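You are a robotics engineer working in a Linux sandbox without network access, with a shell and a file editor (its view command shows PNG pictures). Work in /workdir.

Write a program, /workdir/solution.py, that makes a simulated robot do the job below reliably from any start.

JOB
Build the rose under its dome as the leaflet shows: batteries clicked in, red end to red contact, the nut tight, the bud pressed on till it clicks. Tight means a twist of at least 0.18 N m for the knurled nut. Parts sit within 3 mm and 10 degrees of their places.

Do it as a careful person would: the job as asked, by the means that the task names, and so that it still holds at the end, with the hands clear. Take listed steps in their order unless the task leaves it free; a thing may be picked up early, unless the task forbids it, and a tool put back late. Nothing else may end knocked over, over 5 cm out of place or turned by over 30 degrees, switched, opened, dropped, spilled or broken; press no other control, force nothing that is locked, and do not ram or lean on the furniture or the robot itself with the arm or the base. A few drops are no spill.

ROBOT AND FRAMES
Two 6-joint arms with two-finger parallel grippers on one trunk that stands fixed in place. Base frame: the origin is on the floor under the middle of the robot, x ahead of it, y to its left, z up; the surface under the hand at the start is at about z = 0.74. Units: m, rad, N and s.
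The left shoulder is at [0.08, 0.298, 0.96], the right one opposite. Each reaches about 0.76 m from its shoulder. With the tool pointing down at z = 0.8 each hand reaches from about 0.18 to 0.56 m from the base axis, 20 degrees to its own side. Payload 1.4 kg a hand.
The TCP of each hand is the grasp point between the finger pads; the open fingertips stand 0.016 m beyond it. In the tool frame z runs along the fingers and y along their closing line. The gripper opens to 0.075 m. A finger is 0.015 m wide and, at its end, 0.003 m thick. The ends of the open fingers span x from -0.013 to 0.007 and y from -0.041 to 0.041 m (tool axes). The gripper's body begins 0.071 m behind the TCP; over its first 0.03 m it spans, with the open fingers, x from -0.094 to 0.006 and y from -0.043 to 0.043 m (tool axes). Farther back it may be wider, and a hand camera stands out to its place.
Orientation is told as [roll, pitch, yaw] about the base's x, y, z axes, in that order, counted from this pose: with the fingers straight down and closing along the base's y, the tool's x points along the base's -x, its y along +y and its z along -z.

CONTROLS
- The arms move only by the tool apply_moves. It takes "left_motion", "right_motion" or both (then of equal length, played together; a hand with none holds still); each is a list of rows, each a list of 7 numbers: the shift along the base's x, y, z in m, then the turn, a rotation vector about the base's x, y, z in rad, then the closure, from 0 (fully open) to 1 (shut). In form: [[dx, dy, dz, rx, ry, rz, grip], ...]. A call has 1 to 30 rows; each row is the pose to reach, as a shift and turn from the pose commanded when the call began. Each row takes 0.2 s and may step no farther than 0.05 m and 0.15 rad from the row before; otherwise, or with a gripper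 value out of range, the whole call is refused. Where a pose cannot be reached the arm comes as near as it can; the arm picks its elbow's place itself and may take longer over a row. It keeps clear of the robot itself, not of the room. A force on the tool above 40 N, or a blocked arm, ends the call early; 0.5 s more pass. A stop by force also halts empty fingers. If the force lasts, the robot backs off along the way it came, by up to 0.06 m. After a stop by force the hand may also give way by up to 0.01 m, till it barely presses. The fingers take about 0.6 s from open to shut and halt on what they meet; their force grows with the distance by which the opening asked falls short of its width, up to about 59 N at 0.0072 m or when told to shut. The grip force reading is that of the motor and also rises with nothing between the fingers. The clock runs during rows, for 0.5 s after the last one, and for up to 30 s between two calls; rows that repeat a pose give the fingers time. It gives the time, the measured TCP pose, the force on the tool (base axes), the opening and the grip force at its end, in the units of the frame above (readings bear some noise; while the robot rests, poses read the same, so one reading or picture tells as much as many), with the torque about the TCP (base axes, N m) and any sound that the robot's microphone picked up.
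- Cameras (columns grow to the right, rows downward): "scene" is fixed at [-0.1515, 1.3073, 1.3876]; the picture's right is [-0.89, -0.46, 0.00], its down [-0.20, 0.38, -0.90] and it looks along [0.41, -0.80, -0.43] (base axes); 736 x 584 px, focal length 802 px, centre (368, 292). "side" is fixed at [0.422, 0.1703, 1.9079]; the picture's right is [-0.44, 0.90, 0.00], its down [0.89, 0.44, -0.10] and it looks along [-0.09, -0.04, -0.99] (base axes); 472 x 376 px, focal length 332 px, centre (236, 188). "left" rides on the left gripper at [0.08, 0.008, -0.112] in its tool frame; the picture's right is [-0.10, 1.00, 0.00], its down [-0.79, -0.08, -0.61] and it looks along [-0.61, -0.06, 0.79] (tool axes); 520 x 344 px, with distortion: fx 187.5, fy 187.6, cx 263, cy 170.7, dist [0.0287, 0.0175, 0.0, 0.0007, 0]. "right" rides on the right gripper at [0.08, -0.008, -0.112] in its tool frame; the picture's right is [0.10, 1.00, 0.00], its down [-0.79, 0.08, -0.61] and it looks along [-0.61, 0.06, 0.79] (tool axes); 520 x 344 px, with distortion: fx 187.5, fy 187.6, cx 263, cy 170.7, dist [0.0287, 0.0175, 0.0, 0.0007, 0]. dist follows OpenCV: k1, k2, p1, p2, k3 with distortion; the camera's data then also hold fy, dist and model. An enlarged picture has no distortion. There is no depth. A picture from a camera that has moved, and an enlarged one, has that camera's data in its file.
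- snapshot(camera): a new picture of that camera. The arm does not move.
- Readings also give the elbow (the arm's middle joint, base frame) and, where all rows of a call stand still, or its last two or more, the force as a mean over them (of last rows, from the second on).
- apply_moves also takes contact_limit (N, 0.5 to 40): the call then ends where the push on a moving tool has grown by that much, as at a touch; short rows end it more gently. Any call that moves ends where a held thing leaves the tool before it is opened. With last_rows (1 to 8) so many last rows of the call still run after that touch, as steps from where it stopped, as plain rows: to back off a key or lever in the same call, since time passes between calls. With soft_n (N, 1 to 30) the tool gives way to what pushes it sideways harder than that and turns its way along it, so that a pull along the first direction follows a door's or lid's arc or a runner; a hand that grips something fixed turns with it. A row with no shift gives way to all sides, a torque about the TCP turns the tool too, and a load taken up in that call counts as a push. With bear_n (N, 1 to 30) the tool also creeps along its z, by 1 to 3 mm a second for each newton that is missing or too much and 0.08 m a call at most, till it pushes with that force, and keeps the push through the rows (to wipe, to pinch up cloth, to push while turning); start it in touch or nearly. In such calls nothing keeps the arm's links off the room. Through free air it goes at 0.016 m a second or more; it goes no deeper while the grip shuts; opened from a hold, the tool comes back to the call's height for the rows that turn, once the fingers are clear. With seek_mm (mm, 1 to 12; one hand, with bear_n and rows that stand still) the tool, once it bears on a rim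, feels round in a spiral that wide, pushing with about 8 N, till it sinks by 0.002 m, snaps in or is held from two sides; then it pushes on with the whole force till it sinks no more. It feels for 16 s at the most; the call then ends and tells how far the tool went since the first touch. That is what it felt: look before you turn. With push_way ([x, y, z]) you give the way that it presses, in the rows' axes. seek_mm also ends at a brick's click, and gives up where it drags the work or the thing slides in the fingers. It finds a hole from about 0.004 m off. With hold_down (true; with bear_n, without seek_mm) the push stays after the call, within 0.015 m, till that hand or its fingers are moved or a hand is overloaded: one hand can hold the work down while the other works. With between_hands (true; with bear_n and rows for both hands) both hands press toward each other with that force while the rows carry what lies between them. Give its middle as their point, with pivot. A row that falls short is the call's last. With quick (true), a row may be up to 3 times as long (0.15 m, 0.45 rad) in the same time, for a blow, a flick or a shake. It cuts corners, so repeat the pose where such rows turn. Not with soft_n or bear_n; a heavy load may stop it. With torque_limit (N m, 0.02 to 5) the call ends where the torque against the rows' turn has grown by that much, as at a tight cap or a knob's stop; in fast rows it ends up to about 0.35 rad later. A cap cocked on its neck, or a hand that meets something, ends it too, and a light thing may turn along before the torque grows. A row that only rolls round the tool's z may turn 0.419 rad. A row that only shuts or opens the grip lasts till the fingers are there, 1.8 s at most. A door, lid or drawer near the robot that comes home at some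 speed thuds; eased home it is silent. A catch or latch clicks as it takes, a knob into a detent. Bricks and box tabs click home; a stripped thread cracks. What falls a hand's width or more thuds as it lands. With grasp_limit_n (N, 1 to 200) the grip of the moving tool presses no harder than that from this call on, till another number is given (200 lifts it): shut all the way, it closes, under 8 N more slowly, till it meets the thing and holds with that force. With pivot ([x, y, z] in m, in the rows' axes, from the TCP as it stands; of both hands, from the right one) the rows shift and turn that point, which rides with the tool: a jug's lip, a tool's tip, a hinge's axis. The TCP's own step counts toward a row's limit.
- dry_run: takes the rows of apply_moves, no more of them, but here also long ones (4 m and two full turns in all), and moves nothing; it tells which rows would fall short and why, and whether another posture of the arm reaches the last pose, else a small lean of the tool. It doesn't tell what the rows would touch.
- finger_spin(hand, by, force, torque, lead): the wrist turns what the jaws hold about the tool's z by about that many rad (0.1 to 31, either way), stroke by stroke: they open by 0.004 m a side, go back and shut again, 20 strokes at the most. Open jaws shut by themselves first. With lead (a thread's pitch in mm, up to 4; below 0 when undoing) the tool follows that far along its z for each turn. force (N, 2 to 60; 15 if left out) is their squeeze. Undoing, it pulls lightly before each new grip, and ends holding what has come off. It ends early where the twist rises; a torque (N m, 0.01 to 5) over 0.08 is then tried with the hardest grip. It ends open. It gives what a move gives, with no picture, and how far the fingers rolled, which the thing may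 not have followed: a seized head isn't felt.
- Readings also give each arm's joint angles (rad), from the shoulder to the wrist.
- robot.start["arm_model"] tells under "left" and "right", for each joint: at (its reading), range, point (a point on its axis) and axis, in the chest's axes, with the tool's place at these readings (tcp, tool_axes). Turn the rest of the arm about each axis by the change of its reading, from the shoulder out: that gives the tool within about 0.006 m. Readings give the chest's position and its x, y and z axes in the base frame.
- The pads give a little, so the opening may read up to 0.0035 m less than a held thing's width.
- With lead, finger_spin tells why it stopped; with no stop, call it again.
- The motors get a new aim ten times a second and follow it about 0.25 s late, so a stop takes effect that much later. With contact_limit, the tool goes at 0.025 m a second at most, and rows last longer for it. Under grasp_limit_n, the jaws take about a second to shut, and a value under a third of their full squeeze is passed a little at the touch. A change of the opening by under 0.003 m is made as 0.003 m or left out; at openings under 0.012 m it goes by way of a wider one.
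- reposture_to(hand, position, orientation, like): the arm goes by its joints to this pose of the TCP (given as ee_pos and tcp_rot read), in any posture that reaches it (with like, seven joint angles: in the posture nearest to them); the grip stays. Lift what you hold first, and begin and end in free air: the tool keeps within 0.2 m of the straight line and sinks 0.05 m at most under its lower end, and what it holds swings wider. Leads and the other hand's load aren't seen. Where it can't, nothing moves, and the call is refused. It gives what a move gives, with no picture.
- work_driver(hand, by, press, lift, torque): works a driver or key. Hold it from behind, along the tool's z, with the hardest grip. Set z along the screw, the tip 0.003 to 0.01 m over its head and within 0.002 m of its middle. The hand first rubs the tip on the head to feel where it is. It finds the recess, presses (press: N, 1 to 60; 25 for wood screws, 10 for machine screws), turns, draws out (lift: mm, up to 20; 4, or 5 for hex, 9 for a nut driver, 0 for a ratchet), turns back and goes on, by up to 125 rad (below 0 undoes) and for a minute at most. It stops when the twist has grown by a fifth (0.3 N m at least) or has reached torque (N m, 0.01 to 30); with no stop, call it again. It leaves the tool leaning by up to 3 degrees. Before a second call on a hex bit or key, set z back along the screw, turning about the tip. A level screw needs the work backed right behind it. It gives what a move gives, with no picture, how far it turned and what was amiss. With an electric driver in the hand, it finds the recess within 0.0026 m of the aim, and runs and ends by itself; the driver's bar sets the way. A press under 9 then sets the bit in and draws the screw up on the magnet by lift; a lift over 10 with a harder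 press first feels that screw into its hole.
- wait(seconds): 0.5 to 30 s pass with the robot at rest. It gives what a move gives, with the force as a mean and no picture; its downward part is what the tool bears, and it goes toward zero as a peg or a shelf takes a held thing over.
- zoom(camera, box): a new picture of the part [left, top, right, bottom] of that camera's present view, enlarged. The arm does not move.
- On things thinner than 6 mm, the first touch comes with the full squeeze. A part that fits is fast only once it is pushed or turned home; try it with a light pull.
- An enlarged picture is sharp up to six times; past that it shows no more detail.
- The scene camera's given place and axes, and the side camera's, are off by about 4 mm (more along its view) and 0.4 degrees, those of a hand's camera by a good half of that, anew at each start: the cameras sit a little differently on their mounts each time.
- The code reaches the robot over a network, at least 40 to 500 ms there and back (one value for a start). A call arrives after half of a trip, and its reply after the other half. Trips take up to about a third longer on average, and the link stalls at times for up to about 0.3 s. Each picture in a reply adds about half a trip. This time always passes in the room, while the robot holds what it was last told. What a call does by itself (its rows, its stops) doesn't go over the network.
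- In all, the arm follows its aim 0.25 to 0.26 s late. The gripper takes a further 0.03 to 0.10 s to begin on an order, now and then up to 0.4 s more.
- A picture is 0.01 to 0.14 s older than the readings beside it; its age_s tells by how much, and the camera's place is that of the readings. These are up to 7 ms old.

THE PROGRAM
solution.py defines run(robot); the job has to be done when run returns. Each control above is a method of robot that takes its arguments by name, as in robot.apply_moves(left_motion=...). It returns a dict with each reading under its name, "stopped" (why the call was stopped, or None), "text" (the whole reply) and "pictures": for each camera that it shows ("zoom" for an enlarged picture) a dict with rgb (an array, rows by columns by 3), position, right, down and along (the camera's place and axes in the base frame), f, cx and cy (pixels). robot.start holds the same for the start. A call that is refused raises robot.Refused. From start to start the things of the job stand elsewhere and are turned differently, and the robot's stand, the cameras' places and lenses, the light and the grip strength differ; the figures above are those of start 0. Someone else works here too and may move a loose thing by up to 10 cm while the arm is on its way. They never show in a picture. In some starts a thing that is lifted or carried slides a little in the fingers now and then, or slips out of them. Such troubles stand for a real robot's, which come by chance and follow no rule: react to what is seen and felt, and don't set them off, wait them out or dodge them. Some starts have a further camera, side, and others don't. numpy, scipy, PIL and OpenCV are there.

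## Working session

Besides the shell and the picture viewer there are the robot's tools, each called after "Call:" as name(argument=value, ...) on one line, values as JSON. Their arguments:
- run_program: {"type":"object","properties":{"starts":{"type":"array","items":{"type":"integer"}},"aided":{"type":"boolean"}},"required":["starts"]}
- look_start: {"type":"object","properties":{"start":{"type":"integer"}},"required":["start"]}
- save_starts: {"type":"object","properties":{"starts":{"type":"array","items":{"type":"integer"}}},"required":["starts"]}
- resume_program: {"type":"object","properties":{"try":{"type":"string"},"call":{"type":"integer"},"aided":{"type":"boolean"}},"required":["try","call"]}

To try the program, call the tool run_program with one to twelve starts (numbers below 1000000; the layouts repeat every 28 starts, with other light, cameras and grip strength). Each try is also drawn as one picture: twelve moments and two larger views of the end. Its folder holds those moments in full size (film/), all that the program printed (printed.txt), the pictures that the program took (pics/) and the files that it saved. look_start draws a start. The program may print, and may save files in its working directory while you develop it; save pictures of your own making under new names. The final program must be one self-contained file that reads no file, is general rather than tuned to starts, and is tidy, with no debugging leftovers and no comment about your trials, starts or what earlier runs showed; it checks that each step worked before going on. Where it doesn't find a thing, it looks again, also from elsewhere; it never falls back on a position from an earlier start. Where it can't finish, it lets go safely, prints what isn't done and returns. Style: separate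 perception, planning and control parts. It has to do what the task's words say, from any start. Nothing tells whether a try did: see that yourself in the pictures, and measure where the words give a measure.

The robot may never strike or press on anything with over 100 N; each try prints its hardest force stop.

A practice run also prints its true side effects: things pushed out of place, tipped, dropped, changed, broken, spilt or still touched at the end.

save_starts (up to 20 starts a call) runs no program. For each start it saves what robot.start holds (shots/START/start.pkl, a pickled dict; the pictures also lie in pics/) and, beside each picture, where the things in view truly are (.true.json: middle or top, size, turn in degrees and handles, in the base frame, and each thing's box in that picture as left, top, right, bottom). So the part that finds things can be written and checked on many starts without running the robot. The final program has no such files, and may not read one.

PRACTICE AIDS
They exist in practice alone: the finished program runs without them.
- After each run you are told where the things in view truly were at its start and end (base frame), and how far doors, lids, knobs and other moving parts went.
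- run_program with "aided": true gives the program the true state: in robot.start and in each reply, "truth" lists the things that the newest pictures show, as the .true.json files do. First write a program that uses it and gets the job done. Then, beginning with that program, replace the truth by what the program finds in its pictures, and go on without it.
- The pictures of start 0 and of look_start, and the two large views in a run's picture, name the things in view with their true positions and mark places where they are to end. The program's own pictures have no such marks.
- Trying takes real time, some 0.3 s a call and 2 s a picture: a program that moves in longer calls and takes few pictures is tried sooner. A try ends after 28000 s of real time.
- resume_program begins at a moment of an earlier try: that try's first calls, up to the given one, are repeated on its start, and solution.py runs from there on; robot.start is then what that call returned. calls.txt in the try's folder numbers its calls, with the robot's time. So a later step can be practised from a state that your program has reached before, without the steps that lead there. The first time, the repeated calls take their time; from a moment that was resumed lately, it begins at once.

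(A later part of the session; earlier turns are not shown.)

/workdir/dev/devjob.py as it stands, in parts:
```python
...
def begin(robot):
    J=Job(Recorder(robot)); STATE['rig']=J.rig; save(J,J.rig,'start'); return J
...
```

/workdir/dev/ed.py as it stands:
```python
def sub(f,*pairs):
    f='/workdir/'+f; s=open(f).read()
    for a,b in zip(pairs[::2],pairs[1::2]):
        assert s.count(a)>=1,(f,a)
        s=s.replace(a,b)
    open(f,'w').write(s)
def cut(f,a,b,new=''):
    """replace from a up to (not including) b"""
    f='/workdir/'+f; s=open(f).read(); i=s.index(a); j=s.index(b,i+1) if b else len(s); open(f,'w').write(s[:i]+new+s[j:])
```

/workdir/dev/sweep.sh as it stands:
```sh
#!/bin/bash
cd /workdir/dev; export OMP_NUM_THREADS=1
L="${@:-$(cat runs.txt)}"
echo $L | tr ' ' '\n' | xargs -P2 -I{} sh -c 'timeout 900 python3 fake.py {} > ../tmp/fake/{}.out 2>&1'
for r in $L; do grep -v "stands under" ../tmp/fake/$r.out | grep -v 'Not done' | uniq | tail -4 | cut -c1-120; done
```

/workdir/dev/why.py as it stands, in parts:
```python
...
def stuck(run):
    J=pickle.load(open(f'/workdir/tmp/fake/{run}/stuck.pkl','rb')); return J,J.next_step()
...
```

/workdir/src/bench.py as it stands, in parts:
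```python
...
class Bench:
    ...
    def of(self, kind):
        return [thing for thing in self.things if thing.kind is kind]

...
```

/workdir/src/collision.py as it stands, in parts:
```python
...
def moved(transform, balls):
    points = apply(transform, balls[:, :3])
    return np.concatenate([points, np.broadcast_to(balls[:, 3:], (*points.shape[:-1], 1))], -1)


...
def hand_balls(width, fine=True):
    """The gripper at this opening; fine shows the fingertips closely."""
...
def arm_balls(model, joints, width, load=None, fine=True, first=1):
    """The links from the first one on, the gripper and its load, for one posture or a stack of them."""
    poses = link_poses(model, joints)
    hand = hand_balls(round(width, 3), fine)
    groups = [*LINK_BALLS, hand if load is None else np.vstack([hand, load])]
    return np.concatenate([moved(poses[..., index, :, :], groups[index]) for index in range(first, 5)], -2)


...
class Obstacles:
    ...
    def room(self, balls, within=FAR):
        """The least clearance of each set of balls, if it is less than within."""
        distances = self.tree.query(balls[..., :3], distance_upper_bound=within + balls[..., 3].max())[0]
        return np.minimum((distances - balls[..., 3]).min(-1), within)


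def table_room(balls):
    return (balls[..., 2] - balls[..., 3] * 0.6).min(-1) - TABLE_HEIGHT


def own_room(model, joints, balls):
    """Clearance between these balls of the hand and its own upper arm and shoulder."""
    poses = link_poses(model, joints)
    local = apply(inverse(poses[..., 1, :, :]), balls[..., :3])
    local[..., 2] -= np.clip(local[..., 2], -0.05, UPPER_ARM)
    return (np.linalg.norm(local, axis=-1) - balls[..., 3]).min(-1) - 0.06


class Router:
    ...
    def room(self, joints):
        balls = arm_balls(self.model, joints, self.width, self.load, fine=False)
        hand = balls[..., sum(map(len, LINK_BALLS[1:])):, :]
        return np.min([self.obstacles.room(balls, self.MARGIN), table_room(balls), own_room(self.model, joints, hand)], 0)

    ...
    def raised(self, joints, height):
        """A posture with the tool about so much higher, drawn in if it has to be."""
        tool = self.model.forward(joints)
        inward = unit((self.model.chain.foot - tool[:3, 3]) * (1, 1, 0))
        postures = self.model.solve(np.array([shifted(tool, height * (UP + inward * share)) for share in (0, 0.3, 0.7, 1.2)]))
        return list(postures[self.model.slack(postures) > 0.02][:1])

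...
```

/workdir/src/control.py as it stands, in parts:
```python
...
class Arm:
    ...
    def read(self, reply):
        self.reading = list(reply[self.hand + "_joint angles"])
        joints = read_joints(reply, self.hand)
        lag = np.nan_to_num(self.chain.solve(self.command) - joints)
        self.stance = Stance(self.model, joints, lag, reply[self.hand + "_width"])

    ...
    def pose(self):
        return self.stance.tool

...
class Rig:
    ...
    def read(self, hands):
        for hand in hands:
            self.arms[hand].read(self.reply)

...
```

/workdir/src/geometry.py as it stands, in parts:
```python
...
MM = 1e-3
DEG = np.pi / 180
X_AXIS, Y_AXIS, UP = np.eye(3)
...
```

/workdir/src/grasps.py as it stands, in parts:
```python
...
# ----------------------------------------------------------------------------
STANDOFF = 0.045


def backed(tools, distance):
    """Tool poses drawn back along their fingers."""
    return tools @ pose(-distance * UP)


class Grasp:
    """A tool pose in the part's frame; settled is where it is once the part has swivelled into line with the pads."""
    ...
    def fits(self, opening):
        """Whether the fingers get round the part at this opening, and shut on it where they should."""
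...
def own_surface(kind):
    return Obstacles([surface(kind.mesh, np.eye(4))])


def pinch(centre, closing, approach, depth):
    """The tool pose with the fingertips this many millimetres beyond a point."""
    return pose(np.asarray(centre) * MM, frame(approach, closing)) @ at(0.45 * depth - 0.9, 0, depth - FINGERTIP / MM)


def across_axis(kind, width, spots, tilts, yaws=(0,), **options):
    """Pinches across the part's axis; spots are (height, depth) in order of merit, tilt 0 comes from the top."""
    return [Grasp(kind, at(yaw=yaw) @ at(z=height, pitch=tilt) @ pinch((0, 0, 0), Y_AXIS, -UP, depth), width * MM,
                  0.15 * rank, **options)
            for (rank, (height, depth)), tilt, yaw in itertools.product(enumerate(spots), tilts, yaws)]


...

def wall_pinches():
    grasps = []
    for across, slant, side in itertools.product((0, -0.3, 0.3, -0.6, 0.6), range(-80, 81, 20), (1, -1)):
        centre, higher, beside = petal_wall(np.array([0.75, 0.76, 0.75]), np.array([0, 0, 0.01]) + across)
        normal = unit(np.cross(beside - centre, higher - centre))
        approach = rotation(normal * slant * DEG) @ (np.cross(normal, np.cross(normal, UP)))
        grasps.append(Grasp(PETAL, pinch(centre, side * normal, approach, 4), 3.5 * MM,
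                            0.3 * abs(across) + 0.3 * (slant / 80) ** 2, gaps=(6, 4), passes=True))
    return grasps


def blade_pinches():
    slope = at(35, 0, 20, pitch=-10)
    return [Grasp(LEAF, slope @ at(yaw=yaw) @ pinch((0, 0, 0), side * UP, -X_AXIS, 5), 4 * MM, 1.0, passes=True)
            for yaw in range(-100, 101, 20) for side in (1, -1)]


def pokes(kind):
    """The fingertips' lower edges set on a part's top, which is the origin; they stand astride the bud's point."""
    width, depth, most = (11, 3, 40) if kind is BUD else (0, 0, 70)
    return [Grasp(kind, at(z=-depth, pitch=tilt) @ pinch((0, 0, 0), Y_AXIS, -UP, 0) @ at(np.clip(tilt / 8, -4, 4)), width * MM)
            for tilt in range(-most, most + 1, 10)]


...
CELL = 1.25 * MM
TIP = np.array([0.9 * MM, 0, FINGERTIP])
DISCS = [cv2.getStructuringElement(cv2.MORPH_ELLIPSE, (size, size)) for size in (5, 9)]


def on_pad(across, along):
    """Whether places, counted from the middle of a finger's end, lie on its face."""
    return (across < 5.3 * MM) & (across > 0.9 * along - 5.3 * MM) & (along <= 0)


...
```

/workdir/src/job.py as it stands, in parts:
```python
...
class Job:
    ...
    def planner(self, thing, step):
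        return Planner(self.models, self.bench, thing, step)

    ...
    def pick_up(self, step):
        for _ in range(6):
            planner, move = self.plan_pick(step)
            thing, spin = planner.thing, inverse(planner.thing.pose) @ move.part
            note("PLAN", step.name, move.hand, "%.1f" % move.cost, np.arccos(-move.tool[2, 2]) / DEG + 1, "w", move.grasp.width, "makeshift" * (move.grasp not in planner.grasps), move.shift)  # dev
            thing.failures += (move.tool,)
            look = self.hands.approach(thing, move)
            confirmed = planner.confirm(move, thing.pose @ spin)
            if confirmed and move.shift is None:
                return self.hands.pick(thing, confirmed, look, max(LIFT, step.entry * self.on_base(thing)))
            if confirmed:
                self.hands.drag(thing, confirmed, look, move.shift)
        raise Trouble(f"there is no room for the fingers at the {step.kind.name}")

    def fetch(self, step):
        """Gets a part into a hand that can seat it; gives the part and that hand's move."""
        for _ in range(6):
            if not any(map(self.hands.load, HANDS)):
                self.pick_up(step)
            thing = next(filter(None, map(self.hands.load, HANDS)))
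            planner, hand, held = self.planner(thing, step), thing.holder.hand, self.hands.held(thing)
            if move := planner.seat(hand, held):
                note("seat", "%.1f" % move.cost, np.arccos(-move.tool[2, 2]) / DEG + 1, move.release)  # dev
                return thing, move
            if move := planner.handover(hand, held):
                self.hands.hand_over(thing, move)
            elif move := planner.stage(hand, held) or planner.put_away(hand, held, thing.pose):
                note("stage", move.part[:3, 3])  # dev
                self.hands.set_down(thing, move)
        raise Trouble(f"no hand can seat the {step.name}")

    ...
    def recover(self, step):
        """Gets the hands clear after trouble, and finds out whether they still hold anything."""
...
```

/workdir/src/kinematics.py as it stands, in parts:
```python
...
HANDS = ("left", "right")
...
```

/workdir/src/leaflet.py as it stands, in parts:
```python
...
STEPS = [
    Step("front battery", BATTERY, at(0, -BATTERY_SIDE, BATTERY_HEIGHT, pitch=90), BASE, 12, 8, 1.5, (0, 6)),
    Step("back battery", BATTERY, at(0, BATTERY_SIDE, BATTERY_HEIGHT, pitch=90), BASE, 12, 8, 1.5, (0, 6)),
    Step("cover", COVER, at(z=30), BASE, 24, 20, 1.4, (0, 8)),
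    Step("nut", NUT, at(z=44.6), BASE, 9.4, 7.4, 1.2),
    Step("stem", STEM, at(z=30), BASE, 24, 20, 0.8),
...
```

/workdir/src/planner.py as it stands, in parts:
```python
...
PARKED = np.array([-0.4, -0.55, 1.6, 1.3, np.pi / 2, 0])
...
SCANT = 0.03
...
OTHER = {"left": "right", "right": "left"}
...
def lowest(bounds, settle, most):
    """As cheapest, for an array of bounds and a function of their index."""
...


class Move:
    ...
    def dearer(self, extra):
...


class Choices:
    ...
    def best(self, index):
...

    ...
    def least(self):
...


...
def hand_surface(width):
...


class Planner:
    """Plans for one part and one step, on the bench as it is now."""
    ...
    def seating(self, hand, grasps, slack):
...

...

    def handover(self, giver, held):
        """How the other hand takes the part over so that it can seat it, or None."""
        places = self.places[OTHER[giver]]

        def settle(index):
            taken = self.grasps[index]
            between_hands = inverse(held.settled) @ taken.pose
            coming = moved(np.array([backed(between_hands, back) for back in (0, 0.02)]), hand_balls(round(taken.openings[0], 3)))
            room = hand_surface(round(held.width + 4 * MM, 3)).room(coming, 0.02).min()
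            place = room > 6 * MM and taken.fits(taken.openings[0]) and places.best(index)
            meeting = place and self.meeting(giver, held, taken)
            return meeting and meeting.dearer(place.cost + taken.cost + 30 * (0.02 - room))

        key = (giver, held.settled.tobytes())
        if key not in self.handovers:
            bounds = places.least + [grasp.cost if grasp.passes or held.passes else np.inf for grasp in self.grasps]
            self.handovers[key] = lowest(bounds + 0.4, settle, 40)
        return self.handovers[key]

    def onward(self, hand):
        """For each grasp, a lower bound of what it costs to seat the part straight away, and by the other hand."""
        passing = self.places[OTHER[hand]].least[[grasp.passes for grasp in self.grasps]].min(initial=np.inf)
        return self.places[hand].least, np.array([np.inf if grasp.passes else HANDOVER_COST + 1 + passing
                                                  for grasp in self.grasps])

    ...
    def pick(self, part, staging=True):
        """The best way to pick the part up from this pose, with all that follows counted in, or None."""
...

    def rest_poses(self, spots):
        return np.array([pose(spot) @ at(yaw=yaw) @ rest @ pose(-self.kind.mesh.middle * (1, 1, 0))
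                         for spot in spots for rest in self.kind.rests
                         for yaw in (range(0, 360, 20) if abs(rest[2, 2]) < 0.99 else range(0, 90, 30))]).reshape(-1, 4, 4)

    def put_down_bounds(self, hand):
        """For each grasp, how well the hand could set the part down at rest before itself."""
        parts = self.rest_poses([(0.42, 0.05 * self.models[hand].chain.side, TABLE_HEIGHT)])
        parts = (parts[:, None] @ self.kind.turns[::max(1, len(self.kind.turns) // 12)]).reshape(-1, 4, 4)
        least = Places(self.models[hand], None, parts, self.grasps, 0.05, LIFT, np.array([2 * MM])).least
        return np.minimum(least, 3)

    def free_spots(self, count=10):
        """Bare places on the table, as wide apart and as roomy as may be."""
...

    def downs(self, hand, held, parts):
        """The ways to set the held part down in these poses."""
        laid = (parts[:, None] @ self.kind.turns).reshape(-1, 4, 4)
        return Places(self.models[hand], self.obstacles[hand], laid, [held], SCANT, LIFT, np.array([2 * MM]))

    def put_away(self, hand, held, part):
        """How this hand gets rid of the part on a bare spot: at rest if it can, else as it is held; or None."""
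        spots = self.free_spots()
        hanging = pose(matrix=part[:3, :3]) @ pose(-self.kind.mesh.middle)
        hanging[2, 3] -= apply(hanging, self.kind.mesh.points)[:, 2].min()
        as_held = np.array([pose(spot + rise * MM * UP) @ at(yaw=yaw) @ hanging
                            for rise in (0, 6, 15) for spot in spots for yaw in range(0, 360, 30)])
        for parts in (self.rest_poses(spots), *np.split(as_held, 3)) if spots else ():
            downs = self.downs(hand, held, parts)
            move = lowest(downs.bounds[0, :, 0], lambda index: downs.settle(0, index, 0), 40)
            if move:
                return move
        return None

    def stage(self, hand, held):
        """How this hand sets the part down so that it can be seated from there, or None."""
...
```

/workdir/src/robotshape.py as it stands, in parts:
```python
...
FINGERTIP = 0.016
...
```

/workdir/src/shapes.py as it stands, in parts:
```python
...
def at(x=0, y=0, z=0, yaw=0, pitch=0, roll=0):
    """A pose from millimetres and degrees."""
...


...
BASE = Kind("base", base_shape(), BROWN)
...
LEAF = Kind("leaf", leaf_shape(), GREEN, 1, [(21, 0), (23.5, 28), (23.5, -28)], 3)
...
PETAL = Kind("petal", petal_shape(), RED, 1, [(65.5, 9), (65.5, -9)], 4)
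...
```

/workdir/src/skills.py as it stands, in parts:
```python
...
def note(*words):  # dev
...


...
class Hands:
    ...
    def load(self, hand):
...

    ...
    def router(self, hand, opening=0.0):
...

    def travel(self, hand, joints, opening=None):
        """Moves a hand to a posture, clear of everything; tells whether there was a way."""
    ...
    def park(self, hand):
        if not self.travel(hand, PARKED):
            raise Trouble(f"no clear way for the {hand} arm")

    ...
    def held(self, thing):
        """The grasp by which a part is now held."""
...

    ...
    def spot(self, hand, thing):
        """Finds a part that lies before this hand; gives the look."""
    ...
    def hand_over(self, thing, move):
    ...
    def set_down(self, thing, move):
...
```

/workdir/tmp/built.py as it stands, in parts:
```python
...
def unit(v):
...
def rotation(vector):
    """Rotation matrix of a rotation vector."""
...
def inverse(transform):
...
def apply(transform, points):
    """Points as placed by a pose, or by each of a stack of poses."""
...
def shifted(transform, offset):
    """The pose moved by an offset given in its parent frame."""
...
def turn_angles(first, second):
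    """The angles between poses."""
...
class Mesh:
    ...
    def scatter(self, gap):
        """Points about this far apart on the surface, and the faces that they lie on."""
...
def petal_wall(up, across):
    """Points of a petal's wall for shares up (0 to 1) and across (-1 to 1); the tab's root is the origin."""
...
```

```bash
cd /workdir; export OMP_NUM_THREADS=1; python3 - <<'E'
import sys; sys.path.insert(0,'/workdir/dev')
from ed import *
cut('src/planner.py','    def rest_poses(','    def put_down_bounds','''    def rest_poses(self, spots):
        rests = [shifted(rest, -apply(rest, self.kind.mesh.middle) * (1, 1, 0)) for rest in self.kind.rests]
        return np.array([pose(spot) @ at(yaw=yaw) @ rest for spot in spots for rest in rests
                         for yaw in (range(0, 360, 20) if abs(rest[2, 2]) < 0.99 else range(0, 90, 30))]).reshape(-1, 4, 4)

''')
E
cd dev; cat > t.py <<'E'
from why import *
W=list(itertools.product((0,-.3,.3,-.6,.6),range(-80,81,20),(1,-1)))
for run in sys.argv[1:]:
    J,step=stuck(run); t=[t for t in J.bench.of(step.kind) if not isinstance(t.holder,Thing)][0]; pl=J.planner(t,step); n=len(pl.grasps)-len(W)
    print(run,step.name,J.bench.of(BASE)[0].middle, [s for s in J.fitted if 'petal' in s])
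    for h in HANDS:
        P=pl.places[h]; ok=[i for i in np.argsort(P.least) if P.least[i]<np.inf]; good=[(r,i) for r,i in enumerate(ok) if P.best(i)]
        print(' ',h,len(ok),[(r,W[i-n],round(float(P.best(i).cost),1),bool(pl.grasps[i].fits(pl.grasps[i].openings[0])),bool(pl.grasps[i].fits(pl.grasps[i].openings[1]))) for r,i in good])
E
python3 t.py 012_start3 029_start25 025_start5
```

```text
012_start3 left petal [ 0.5958 -0.076   0.7666] ['right petal', 'front petal', 'back petal']
  left 10 [(0, (0.6, 60, -1), 0.4, False, False), (2, (0.3, 60, -1), 0.4, False, False), (3, (-0.3, 60, -1), 0.9, False, False), (4, (0, 60, -1), 0.4, False, False), (5, (0.6, 80, -1), 0.6, False, False)]
  right 32 [(0, (0.3, 20, 1), 0.1, False, False), (1, (-0.3, -20, -1), 0.1, False, False), (2, (0.3, 20, -1), 0.1, False, False), (3, (0, 0, 1), 0.1, False, False), (4, (0, 20, -1), 0.1, False, False), (5, (-0.3, -20, 1), 0.1, False, False), (6, (0.3, 0, 1), 0.1, False, False), (7, (-0.6, -20, -1), 0.1, False, False), (8, (-0.3, 0, -1), 0.1, False, False), (9, (-0.6, -40, 1), 0.2, False, False), (10, (0.6, 40, -1), 0.2, False, False), (11, (0, 0, -1), 0.2, False, False), (12, (0.3, 40, 1), 0.2, False, False), (13, (0.3, 40, -1), 0.2, False, False), (14, (-0.3, -40, 1), 0.2, False, False), (15, (-0.6, -40, -1), 0.2, False, False), (16, (0, 20, 1), 0.2, False, False), (17, (0, -20, 1), 0.2, False, False), (18, (-0.3, -40, -1), 0.3, False, False), (19, (-0.6, -60, 1), 0.7, False, False), (20, (0.6, 60, -1), 0.4, False, False), (21, (0.3, 60, -1), 0.4, False, False), (22, (-0.6, -60, -1), 0.4, False, False), (23, (0.3, 60, 1), 0.9, False, False), (24, (0.6, 20, 1), 0.4, False, False), (25, (0.6, 40, 1), 0.4, False, False), (26, (0, 40, -1), 0.5, False, False), (27, (0.6, 60, 1), 0.6, False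, False), (28, (0.6, 80, -1), 0.8, False, False)]
029_start25 right petal [ 0.4626 -0.1035  0.7666] ['back petal', 'left petal', 'front petal']
  left 6 [(1, (-0.3, 60, -1), 0.9, False, False)]
  right 24 [(0, (-0.6, 0, -1), 0.0, False, False), (1, (-0.3, 0, -1), 0.0, False, False), (2, (0.6, 20, -1), 0.1, False, False), (3, (-0.6, 20, -1), 0.1, False, False), (4, (0.3, 20, -1), 0.1, False, False), (5, (-0.3, 20, -1), 0.1, False, False), (6, (0, 20, -1), 0.1, False, False), (7, (0, 0, -1), 0.1, False, False), (8, (0.6, 40, -1), 0.2, False, False), (9, (-0.6, 40, -1), 0.2, False, False), (10, (0.3, 40, -1), 0.2, False, False), (11, (-0.3, 40, -1), 0.2, False, False), (12, (0, 40, -1), 0.2, False, False), (13, (0.3, 0, -1), 0.3, False, False), (14, (0.6, 60, -1), 0.4, False, False), (16, (0.3, 60, -1), 0.4, False, False), (17, (-0.3, 60, -1), 0.9, False, False), (18, (0, 60, -1), 0.4, False, False), (22, (0.6, 80, -1), 0.9, False, False)]
025_start5 left petal [ 0.3592 -0.2251  0.7672] ['back petal']
  left 14 [(0, (0, -20, -1), 0.1, False, False), (1, (-0.6, -40, 1), 0.2, False, False), (2, (-0.3, -40, 1), 0.2, False, False), (3, (0, -40, -1), 0.2, False, False), (4, (0, -40, 1), 0.2, False, False), (5, (-0.6, -60, 1), 0.4, False, False), (6, (-0.3, -60, 1), 0.4, False, False), (7, (0, -60, 1), 0.4, False, False), (8, (-0.3, -20, -1), 0.4, False, False), (9, (-0.3, -40, -1), 0.4, False, False), (12, (-0.3, -60, -1), 0.7, False, False)]
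  right 18 [(0, (0.6, 0, 1), 0.0, False, False), (1, (0.3, 0, 1), 0.0, False, False), (2, (0, 0, 1), 0.0, False, False), (3, (0.6, -20, 1), 0.1, False, False), (4, (-0.6, -20, 1), 0.1, False, False), (5, (0.3, -20, 1), 0.1, False, False), (6, (-0.3, -20, 1), 0.1, False, False), (7, (0, -20, 1), 0.1, False, False), (8, (-0.6, 0, 1), 0.1, False, False), (9, (-0.3, 0, 1), 0.1, False, False), (10, (0.6, -40, 1), 0.2, False, False), (11, (-0.6, -40, 1), 0.2, False, False), (12, (0.3, -40, 1), 0.2, False, False), (13, (-0.3, -40, 1), 0.2, False, False), (14, (0, -40, 1), 0.2, False, False), (15, (-0.6, -60, 1), 0.4, False, False), (16, (-0.3, -60, 1), 0.4, False, False), (17, (0, -60, 1), 0.6, False, False)]
```

```bash
cd /workdir/dev; export OMP_NUM_THREADS=1; cat > t.py <<'E'
from why import *
W=list(itertools.product((0,-.3,.3,-.6,.6),range(-80,81,20),(1,-1))); G=wall_pinches(); part=own_surface(PETAL)
for a in (0,.3,.6):
  for w,g in zip(W,G):
    if w[0]==a and w[2]==1:
        come=[part.room(moved(np.array([backed(g.pose,b) for b in (0,.01,.025)]),hand_balls(round(o,3))),.01).min()*1e3 for o in g.openings]
        P=apply(inverse(g.pose),PETAL.mesh.scatter(.0008)[0]); P=P[on_pad(P[:,0]-TIP[0],P[:,2]-TIP[2])]; gap=(16e-3-P[:,2])*.05
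        print(w,g.fits(g.openings[0]),np.round(come,1),'shut %.1f'%(1e3*part.room(moved(g.settled,hand_balls(.0065)),.01)),'y %.1f..%.1f'%((P[:,1]+gap).min()*1e3,(P[:,1]-gap).max()*1e3),'x %.0f..%.0f z %.0f'%(P[:,0].min()*1e3,P[:,0].max()*1e3,P[:,2].min()*1e3))
print([w for w,g in zip(W,G) if g.fits(g.openings[0])])
E
python3 t.py; grep -h -A3 "before handover" ../runs/02[3-6]*/notes.txt | cut -c1-110 | head -30
```

```text
(0, -80, 1) False [ 0.1 -0. ] shut -0.2 y -7.0..4.4 x -12..6 z -10
(0, -60, 1) False [2.7 0.9] shut 0.0 y -4.0..4.9 x -12..6 z -6
(0, -40, 1) False [2.5 0.6] shut 0.2 y -1.5..4.7 x -12..6 z -3
(0, -20, 1) False [2.5 0.7] shut 0.0 y -1.2..4.6 x -13..6 z -1
(0, 0, 1) False [2.2 0.5] shut -0.1 y -1.4..4.6 x -15..6 z 0
(0, 20, 1) False [2.2 0.6] shut -0.2 y -4.0..4.6 x -17..6 z -1
(0, 40, 1) False [0.1 0.1] shut 0.0 y -7.6..4.7 x -19..6 z -3
(0, 60, 1) False [ 0.4 -0. ] shut -0.2 y -7.3..3.8 x -20..6 z -7
(0, 80, 1) False [ 0.3 -0.1] shut -0.2 y -7.1..2.3 x -22..6 z -10
(0.3, -80, 1) False [3.3 1.4] shut 0.1 y -3.5..3.7 x -11..6 z -4
(0.3, -60, 1) False [2.9 1. ] shut -0.1 y -2.9..4.5 x -12..6 z -2
(0.3, -40, 1) False [2.9 0.9] shut 0.1 y -1.6..4.4 x -13..6 z 1
(0.3, -20, 1) False [2.7 1. ] shut 0.1 y -1.2..4.2 x -14..6 z 1
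(0.3, 0, 1) False [2.6 0.8] shut 0.1 y -1.4..4.2 x -17..6 z -0
(0.3, 20, 1) False [2.1 0.6] shut -0.1 y -5.2..4.2 x -20..6 z -4
(0.3, 40, 1) False [0. 0.] shut -0.1 y -11.5..4.3 x -22..6 z -7
(0.3, 60, 1) False [-0.1 -0.2] shut -0.1 y -12.1..4.0 x -24..6 z -11
(0.3, 80, 1) False [-1.  -2.1] shut -2.9 y -11.9..2.2 x -25..6 z -15
(0.6, -80, 1) True [5.2 3.3] shut 1.2 y -1.3..2.3 x -10..6 z 2
(0.6, -60, 1) True [4.2 2.4] shut 0.5 y -1.3..3.0 x -11..6 z 2
(0.6, -40, 1) False [4.1 2.1] shut -0.1 y -1.4..3.5 x -13..6 z 4
(0.6, -20, 1) False [3.8 1.9] shut 0.3 y -1.2..3.8 x -15..6 z 2
(0.6, 0, 1) False [3.4 1.5] shut 0.4 y -1.7..3.6 x -19..6 z -1
(0.6, 20, 1) False [0.3 0. ] shut -0.1 y -7.2..3.5 x -24..6 z -7
(0.6, 40, 1) False [-0.1 -0. ] shut -0.1 y -18.2..3.4 x -26..6 z -12
(0.6, 60, 1) False [-2.3 -3. ] shut -2.1 y -17.9..3.5 x -26..6 z -16
(0.6, 80, 1) False [-2.7 -2.8] shut -3.2 y -17.7..1.9 x -26..6 z -19
[(-0.6, 20, 1), (-0.6, 40, 1), (-0.6, 60, 1), (-0.6, 80, 1), (-0.6, 80, -1), (0.6, -80, 1), (0.6, -80, -1), (0.6, -60, 1), (0.6, -60, -1), (0.6, -40, -1), (0.6, -20, -1), (0.6, 0, -1)]
```

```bash
cd /workdir; export OMP_NUM_THREADS=1; python3 - <<'E'
import sys; sys.path.insert(0,'/workdir/dev')
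from ed import *
s=open('src/grasps.py').read()
a=s.index('def on_pad('); b=s.index('PAD = ')
onpad=s[a:b]; s=s[:a]+s[b:]
s=s.replace('TIP = np.array([0.9 * MM, 0, FINGERTIP])\n','').replace('STANDOFF = 0.045\n','STANDOFF = 0.045\nTIP = np.array([0.9 * MM, 0, FINGERTIP])\n')
s=s.replace('for size in (5, 9)]\n\n\nPAD','for size in (5, 9)]\nPAD')
s=s.replace('def across_axis(',onpad+'''def squared_up(kind, tool):
    """The tool pose near this one at which the fingers shut furthest on a thin part, and the width between them."""
    slopes = np.stack(np.meshgrid(*[np.linspace(-0.4, 0.4, 33)] * 2), -1).reshape(-1, 2)
    for _ in range(2):
        points = apply(inverse(tool), kind.mesh.scatter(MM)[0]) - TIP
        points = points[on_pad(points[:, 0], points[:, 2])]
        middle = points.mean(0)
        sides = points[:, 1] - slopes @ (points - middle)[:, [0, 2]].T
        highs, lows = (sides + 0.05 * points[:, 2]).max(1), (sides - 0.05 * points[:, 2]).min(1)
        best = (highs - lows).argmin()
        centre = TIP + (middle[0], (highs + lows)[best] / 2, middle[2])
        tool = tool @ pose(centre, rotation([-slopes[best, 1], 0, slopes[best, 0]])) @ pose(-centre * (1, 0, 1))
    return tool, (highs - lows)[best]


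def across_axis(''',1)
open('src/grasps.py','w').write(s)
cut('src/grasps.py','def wall_pinches','def blade_pinches','''def wall_pinches():
    grasps = []
    for up, across, slant, side in itertools.product((0.75, 0.86), (0, -0.35, 0.35, -0.65, 0.65), range(-80, 81, 20), (1, -1)):
        centre, higher, beside = petal_wall(np.array([0, 0.01, 0]) + up, np.array([0, 0, 0.01]) + across)
        normal = unit(np.cross(beside - centre, higher - centre))
        approach = rotation(normal * slant * DEG) @ (np.cross(normal, np.cross(normal, UP)))
        tool, width = squared_up(PETAL, pinch(centre, side * normal, approach, 4))
        if width < 4.5 * MM:
            grasps.append(Grasp(PETAL, tool, width + 0.5 * MM, 100 * width + 0.3 * (slant / 80) ** 2, gaps=(6, 4), passes=True))
    return grasps


''')
E
cd dev; cat > t.py <<'E'
from why import *
part=own_surface(PETAL); t=time.time(); print(len(wall_pinches()),time.time()-t,sum(g.fits(g.openings[0]) for g in wall_pinches()))
for up in (.75,.86):
  for across in (0,.35,.65):
    out=[]
    for slant in range(-80,81,20):
        centre, higher, beside = petal_wall(np.array([0, 0.01, 0]) + up, np.array([0, 0, 0.01]) + across)
        normal = unit(np.cross(beside - centre, higher - centre))
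        approach = rotation(normal * slant * DEG) @ (np.cross(normal, np.cross(normal, UP)))
        T0=pinch(centre, normal, approach, 4); T,w=squared_up(PETAL,T0); g=Grasp(PETAL,T,w+.0005,gaps=(6,4))
        P=apply(inverse(T),PETAL.mesh.scatter(.001)[0])-TIP; P=P[on_pad(P[:,0],P[:,2])]
        out.append('%.1f %2.0fd %2.0fz %s'%(w*1e3,turn_angles(T,T0)/DEG,-P[:,2].min()*1e3,'+' if g.fits(g.openings[0]) else '-'))
    print(up,across,' | '.join(out))
E
python3 t.py
```

```text
128 0.9113523960113525 128
0.75 0 4.6 15d 27z + | 4.7 13d 22z + | 4.1 11d 19z + | 3.6 12d 17z + | 3.5 13d 16z + | 4.5 14d 17z + | 5.3 15d 19z + | 5.2 15d 23z + | 4.7 14d 27z +
0.75 0.35 3.7 11d 20z + | 3.8 10d 17z + | 3.8 11d 15z + | 3.4 12d 15z + | 3.6 13d 17z + | 5.1 14d 20z + | 6.7 20d 24z + | 7.6 21d 29z + | 6.2 21d 34z -
0.75 0.65 2.4  6d 13z + | 2.6  8d 13z + | 2.9  8d 12z + | 3.0  9d 14z + | 3.5 12d 18z + | 5.3 17d 24z + | 8.2 29d 29z + | 9.3 28d 35z - | 7.3 27d 39z -
0.86 0 3.7  7d 23z + | 3.7  4d 18z + | 3.3  1d 15z + | 2.8  1d 13z + | 2.6  5d 12z + | 3.2  3d 13z + | 3.9  6d 15z + | 4.1  9d 20z + | 4.8 12d 26z +
0.86 0.35 3.1  4d 17z + | 3.4  2d 13z + | 3.2  1d 11z + | 2.8  3d 11z + | 2.6  4d 12z + | 3.6  5d 16z + | 5.0 10d 20z + | 6.0 16d 25z + | 6.6 17d 32z -
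0.86 0.65 2.5  2d 12z + | 2.6  1d 11z + | 2.8  3d  9z + | 2.5  5d 10z + | 2.6  6d 14z + | 3.8 10d 20z + | 6.1 20d 26z + | 8.2 26d 32z + | 8.5 24d 38z -
```

```bash
cd /workdir; export OMP_NUM_THREADS=1; python3 - <<'E'
import sys; sys.path.insert(0,'/workdir/dev')
from ed import *
cut('src/planner.py','    def handover(self','    def onward','''    def handover(self, giver, held, places=None):
        """How the other hand takes the part over so that it can seat it, or else put it in one of these places; or None."""
        places = places or self.places[OTHER[giver]]

        def settle(index):
            taken = self.grasps[index]
            between_hands = inverse(held.settled) @ taken.pose
            coming = moved(np.array([backed(between_hands, back) for back in (0, 0.02)]), hand_balls(round(taken.openings[0], 3)))
            room = hand_surface(round(held.width + 4 * MM, 3)).room(coming, 0.02).min()
            place = room > 6 * MM and taken.fits(taken.openings[0]) and places.best(index)
            meeting = place and self.meeting(giver, held, taken)
            return meeting and meeting.dearer(place.cost + taken.cost + 30 * (0.02 - room))

        key = (places, held.settled.tobytes())
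        if key not in self.handovers:
            bounds = places.least + [grasp.cost if grasp.passes or held.passes else np.inf for grasp in self.grasps]
            self.handovers[key] = lowest(bounds + 0.4, settle, 60)
        return self.handovers[key]

    def turn_over(self, giver, held):
        """How the other hand takes the part over so that it can set it down at rest, or None."""
        parts = self.rest_poses(self.free_spots(3))
        return len(parts) and self.handover(giver, held, self.downs(OTHER[giver], self.grasps, parts))

''')
sub('src/planner.py','''    def downs(self, hand, held, parts):
        """The ways to set the held part down in these poses."""''','''    def downs(self, hand, grasps, parts):
        """The ways to set the part down in these poses."""''','laid, [held], SCANT','laid, grasps, SCANT','self.downs(hand, held, parts)','self.downs(hand, [held], parts)')
sub('src/job.py','''            elif move := planner.stage(hand, held) or planner.put_away(hand, held, thing.pose):
                note("stage", move.part[:3, 3])  # dev
                self.hands.set_down(thing, move)
''','''            elif move := planner.stage(hand, held):
                note("stage", move.part[:3, 3])  # dev
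                self.hands.set_down(thing, move)
            elif not passed and (move := planner.turn_over(hand, held)):
                note("turn over")  # dev
                passed = True
                self.hands.hand_over(thing, move)
            else:
                self.put_away(step)
''','''        for _ in range(6):
            if not any''','''        passed = False
        for _ in range(7):
            if not any''')
E
timeout 575 dev/sweep.sh 012_start3 029_start25 025_start5 028_start19 012_start8;  grep -h "PLAN\|seat\|stage\|turn" tmp/fake/028_start19/notes.txt | cut -c1-70 | sed -n 10,26p
```

```text
012_start3 27s robot 543s
029_start25 29s robot 534s
025_start5 25s robot 519s
left leaf: no hand can seat the left leaf
028_start19 71s robot 409s
012_start8 33s robot 567s
[45] seat 0.0 1.1 0.0
[51] PLAN stem right 0.2 13.0 w 6.0 None
[55] seat 0.0 13.0 0.0
[62] PLAN front leaf left 4.1 6.5 w 14.0 None
[67] stage [304.2 273.8 742.4]
[71] PLAN front leaf right 1.0 37.0 w 14.0 None
[76] seat 0.7 16.0 22.7
[83] PLAN left leaf left 8.3 13.8 w 14.0 None
[93] PLAN left leaf left 7.1 3.2 w 14.0 None
[101] PLAN left leaf left 7.0 3.2 w 14.0 None
[109] PLAN left leaf left 7.0 3.3 w 14.0 None
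[117] PLAN left leaf left 7.0 3.4 w 14.0 None
[125] PLAN left leaf left 7.0 3.3 w 14.0 None
[133] PLAN left leaf left 7.0 3.4 w 14.0 None
[141] TROUBLE no hand can seat the left leaf
[141] PLAN left leaf left 7.0 3.5 w 14.0 None
[149] PLAN left leaf left 7.0 3.5 w 14.0 None
```

```bash
cd /workdir/dev; export OMP_NUM_THREADS=1; cat > t.py <<'E'
from why import *
J,step=stuck('028_start19'); t=[t for t in J.bench.of(step.kind) if not isinstance(t.holder,Thing)][0]; pl=J.planner(t,step); m=pl.pick(t.pose); held=m.grasp
print(m.hand,held.passes,held.pose.round(3))
parts=pl.rest_poses(pl.free_spots(3)); D=pl.downs(OTHER[m.hand],pl.grasps,parts)
for i,g in enumerate(pl.grasps):
    if g.passes:
        b=inverse(held.settled)@g.pose; coming=moved(np.array([backed(b,k) for k in (0,.02)]),hand_balls(round(g.openings[0],3)))
        room=hand_surface(round(held.width+4*MM,3)).room(coming,.02).min()
        print(i,'%.1f'%(room*1e3),g.fits(g.openings[0]),'down %.1f'%D.least[i],bool(D.best(i)),'seat',[bool(pl.places[h].best(i)) for h in HANDS],bool(pl.meeting(m.hand,held,g)))
print(LEAF.rests[0],apply(LEAF.rests[0],np.array([[35,0,20],[0,0,0],[50,0,17]])*MM))
E
python3 t.py
```

```text
left False [[-0.966 -0.    -0.259  0.002]
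 [ 0.    -1.     0.    -0.   ]
 [-0.259  0.     0.966 -0.004]
 [ 0.     0.     0.     1.   ]]
0 5.9 True down inf False seat [False, False] True
1 0.1 True down inf False seat [False, False] True
2 9.8 False down inf False seat [False, False] True
3 2.6 True down inf False seat [False, False] True
4 12.1 False down inf False seat [False, False] True
5 7.7 True down inf False seat [False, False] True
6 12.2 False down inf False seat [False, False] True
7 11.9 False down inf False seat [False, False] True
8 12.3 False down inf False seat [False, False] True
9 13.9 False down inf False seat [False, False] True
10 13.4 False down inf False seat [True, False] True
11 13.6 False down inf False seat [True, False] True
12 14.0 False down inf False seat [True, False] True
13 12.6 False down inf False seat [True, False] True
14 11.8 False down inf False seat [True, False] True
15 12.4 False down inf False seat [True, False] True
16 7.5 False down inf False seat [True, False] True
17 12.1 False down inf False seat [True, True] True
18 2.5 True down inf False seat [False, False] True
19 9.8 False down inf False seat [True, False] True
20 0.1 False down inf False seat [False, False] True
21 5.7 True down inf False seat [False, False] False
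[[ 0.9336  0.      0.3584  0.    ]
 [ 0.      1.      0.      0.    ]
 [-0.3584  0.      0.9336  0.0024]
 [ 0.      0.      0.      1.    ]] [[0.0398 0.     0.0085]
 [0.     0.     0.0024]
 [0.0528 0.     0.0003]]
```

```bash
cd /workdir; export OMP_NUM_THREADS=1; python3 - <<'E'
import sys; sys.path.insert(0,'/workdir/dev')
from ed import *
cut('src/planner.py','    def handover(self','    def onward','''    def taking(self, giver, held, bounds, sequel, most):
        """The best grasp by which the other hand takes the part over; the sequel gives what it then does."""

        def settle(index):
            taken = self.grasps[index]
            between_hands = inverse(held.settled) @ taken.pose
            coming = moved(np.array([backed(between_hands, back) for back in (0, 0.02)]), hand_balls(round(taken.openings[0], 3)))
            room = hand_surface(round(held.width + 4 * MM, 3)).room(coming, 0.02).min()
            after = room > 6 * MM and taken.fits(taken.openings[0]) and sequel(index)
            meeting = after and self.meeting(giver, held, taken)
            return meeting and meeting.dearer(after.cost + taken.cost + 30 * (0.02 - room))

        return lowest(bounds + [grasp.cost + 0.4 for grasp in self.grasps], settle, most)

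    def handover(self, giver, held):
        """How the other hand takes the part over so that it can seat it, or None."""
        places, key = self.places[OTHER[giver]], (giver, held.settled.tobytes())
        if key not in self.handovers:
            bounds = np.where([grasp.passes or held.passes for grasp in self.grasps], places.least, np.inf)
            self.handovers[key] = self.taking(giver, held, bounds, places.best, 60)
        return self.handovers[key]

    def turn_over(self, giver, held):
        """As handover, by any grasp, or by one from which the part can be handed back for seating."""
        places = self.places[OTHER[giver]]
        return (self.taking(giver, held, places.least, places.best, 600)
                or self.taking(giver, held, np.where([grasp.passes for grasp in self.grasps], 4.0, np.inf),
                               lambda index: self.handover(OTHER[giver], self.grasps[index]), 20))

''')
sub('src/planner.py','''    def downs(self, hand, grasps, parts):
        """The ways to set the part down in these poses."""''','''    def downs(self, hand, held, parts):
        """The ways to set the held part down in these poses."""''','laid, grasps, SCANT','laid, [held], SCANT','self.downs(hand, [held], parts)','self.downs(hand, held, parts)')
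cut('src/grasps.py','def blade_pinches','def pokes','''def blade_pinches():
    slope = at(35, 0, 20, pitch=-10)
    pinches = [squared_up(LEAF, slope @ at(yaw=yaw) @ pinch((0, 0, 0), side * UP, -X_AXIS, 3))
               for yaw in range(-100, 101, 20) for side in (1, -1)]
    return [Grasp(LEAF, tool, width + 0.5 * MM, 0.5 + 100 * width, passes=True) for tool, width in pinches]


''')
sub('src/job.py',"elif not passed and (move","elif (move",'''                passed = True
''','',"        passed = False\n","","elif (move := planner.turn_over(hand, held)):","elif move := planner.turn_over(hand, held):")
E
cd dev; python3 - <<'E'
from why import *
print([(round(g.width*1e3,1),bool(g.fits(g.openings[0]))) for g in blade_pinches()[::2]])
E
cd ..; timeout 575 dev/sweep.sh 028_start19 012_start8;  grep -h "PLAN\|seat\|stage\|turn" tmp/fake/028_start19/notes.txt | cut -c1-70 | sed -n 12,24p
```

```text
[(np.float64(3.2), True), (np.float64(3.5), True), (np.float64(4.3), True), (np.float64(4.2), True), (np.float64(4.3), True), (np.float64(4.2), True), (np.float64(4.3), True), (np.float64(4.2), True), (np.float64(3.9), True), (np.float64(3.2), True), (np.float64(3.5), True)]
back petal: no clear way for the left arm
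no clear way for the left arm
028_start19 41s robot 333s
012_start8 30s robot 562s
[55] seat 0.0 13.0 0.0
[62] PLAN front leaf left 4.1 6.5 w 14.0 None
[67] stage [304.2 273.8 742.4]
[71] PLAN front leaf right 1.0 37.0 w 14.0 None
[76] seat 0.7 16.0 22.7
[83] PLAN left leaf left 6.0 13.8 w 14.0 None
[95] seat 1.0 86.1 0.0
[102] PLAN right leaf left 0.6 48.3 w 14.1 makeshift None
[106] stage [ 334.8 -156.1 742.4]
[111] PLAN right leaf right 0.5 9.7 w 14.0 None
[116] seat 0.3 31.1 0.0
[123] PLAN calyx left 0.4 45.8 w 39.0 None
[127] seat 0.2 46.1 0.0
```

```bash
cd /workdir/dev; export OMP_NUM_THREADS=1; tail -12 ../tmp/fake/028_start19/notes.txt | cut -c1-110; cat > t.py <<'E'
from why import *
J,step=stuck('028_start19'); H=J.hands
for h in HANDS:
    a=H.arms[h]; r=H.router(h); print(h,a.joints,a.pose[:3,3],a.width,H.load(h),r.room(a.joints),r.room(PARKED),np.arccos(-a.pose[2,2])/DEG)
    b=arm_balls(a.model,a.joints,r.width,r.load,fine=False); print(r.obstacles.room(b),table_room(b),own_room(a.model,a.joints,b[sum(map(len,LINK_BALLS[1:])):]))
    r.ends=[(e,r.room(e)) for e in (a.joints,PARKED)]
    for q in r.raised(a.joints,.05): print(r.room(np.linspace(a.joints,q,8)))
    print(r.room(np.linspace(a.joints,PARKED,12)))
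E
python3 t.py
```

```text
[135] PLAN back petal left 3.5 21.5 w 4.0 None
[136] before pick petal 0.90 d[0.0 0.0 0.0 0deg]
[137] at grasp [-0.1 0. -0. ] elbow 1.12
[139] hold petal 0.90 d[0.0 0.0 0.0 0deg]
[141] before handover petal 0.90 d[0.0 0.0 0.0 0deg]
[142] at grasp [-0. -0. -0.] elbow 1.34
[145] hold petal 0.90 d[0.0 0.0 0.0 0deg]
[145] seat 0.2 43.5 0.0
[145] TROUBLE no clear way for the left arm
[145] hold petal 0.90 d[0.0 0.0 0.0 0deg]
[145] seat 0.2 43.5 0.0
[145] TROUBLE no clear way for the left arm
left [ 1.2736  0.8492  1.4227  1.0471  2.6239 -0.4526] [ 0.3279 -0.0166  0.8965] 0.016000000000000004 None 0.018 0.018 61.86375797488595
0.04 0.09972378890884159 0.09710131057257956
[0.018 0.018 0.018 0.018 0.018 0.018 0.018 0.018]
[0.018 0.018 0.018 0.018 0.018 0.018 0.018 0.018 0.018 0.018 0.018 0.018]
right [-0.4    -0.55    1.6     1.3001  1.5708  0.    ] [ 0.2579 -0.3751  1.1635] 0.0032925509873267017 <bench.Thing object at 0x7f2bea58ecf0> 0.018 0.018 46.254588183079534
0.04 0.19082740406741538 0.06149165795357414
[0.018 0.018 0.018 0.018 0.018 0.018 0.018 0.018]
[0.018 0.018 0.018 0.018 0.018 0.018 0.018 0.018 0.018 0.018 0.018 0.018]
```

```bash
cd /workdir; export OMP_NUM_THREADS=1; python3 - <<'E'
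import sys; sys.path.insert(0,'/workdir/dev')
from ed import *
sub('src/skills.py','''        if not self.travel(hand, PARKED):
            raise''','''        """Takes a hand out of the way; the other one goes first if it has to."""
        if not (self.travel(hand, PARKED) or self.travel(OTHER[hand], PARKED) and self.travel(hand, PARKED)):
            raise''')
E
timeout 575 dev/sweep.sh 028_start19; cat > solution.py <<'E'
import sys; sys.path.insert(0,'/workdir/dev')
from devjob import *
def run(robot):
    J=begin(robot)
    step=STEPS[9]; n=int(os.getcwd().split('start')[1])
    hard=[t for t in J.bench.of(PETAL) if not J.planner(t,step).pick(t.pose)]
    for k,t in enumerate(hard):
        J.plan_pick=lambda step,t=t:next((pl,m) for pl in [J.planner(t,step)] for way in ((Planner.drag,Planner.snatch) if n in (4,9,18) and not getattr(t,'dragged',0) else (Planner.pick,Planner.snatch)) if (m:=way(pl,t.pose)) and not setattr(t,'dragged',1))
        try:
            J.pick_up(step); h=t.holder.hand; pl=J.planner(t,step); held=J.hands.held(t)
            note('handover?',bool(pl.handover(h,held)))
            m=pl.stage(h,held); note('stage?',bool(m))
            J.hands.set_down(t,m) if m else J.put_away(step)
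            J.hands.spot(h,t)
        except (Trouble,StopIteration) as e:
            note('TROUBLE',str(e))
            try: J.recover(step)
            except Trouble: pass
E
```

```text
028_start19 50s robot 635s
```

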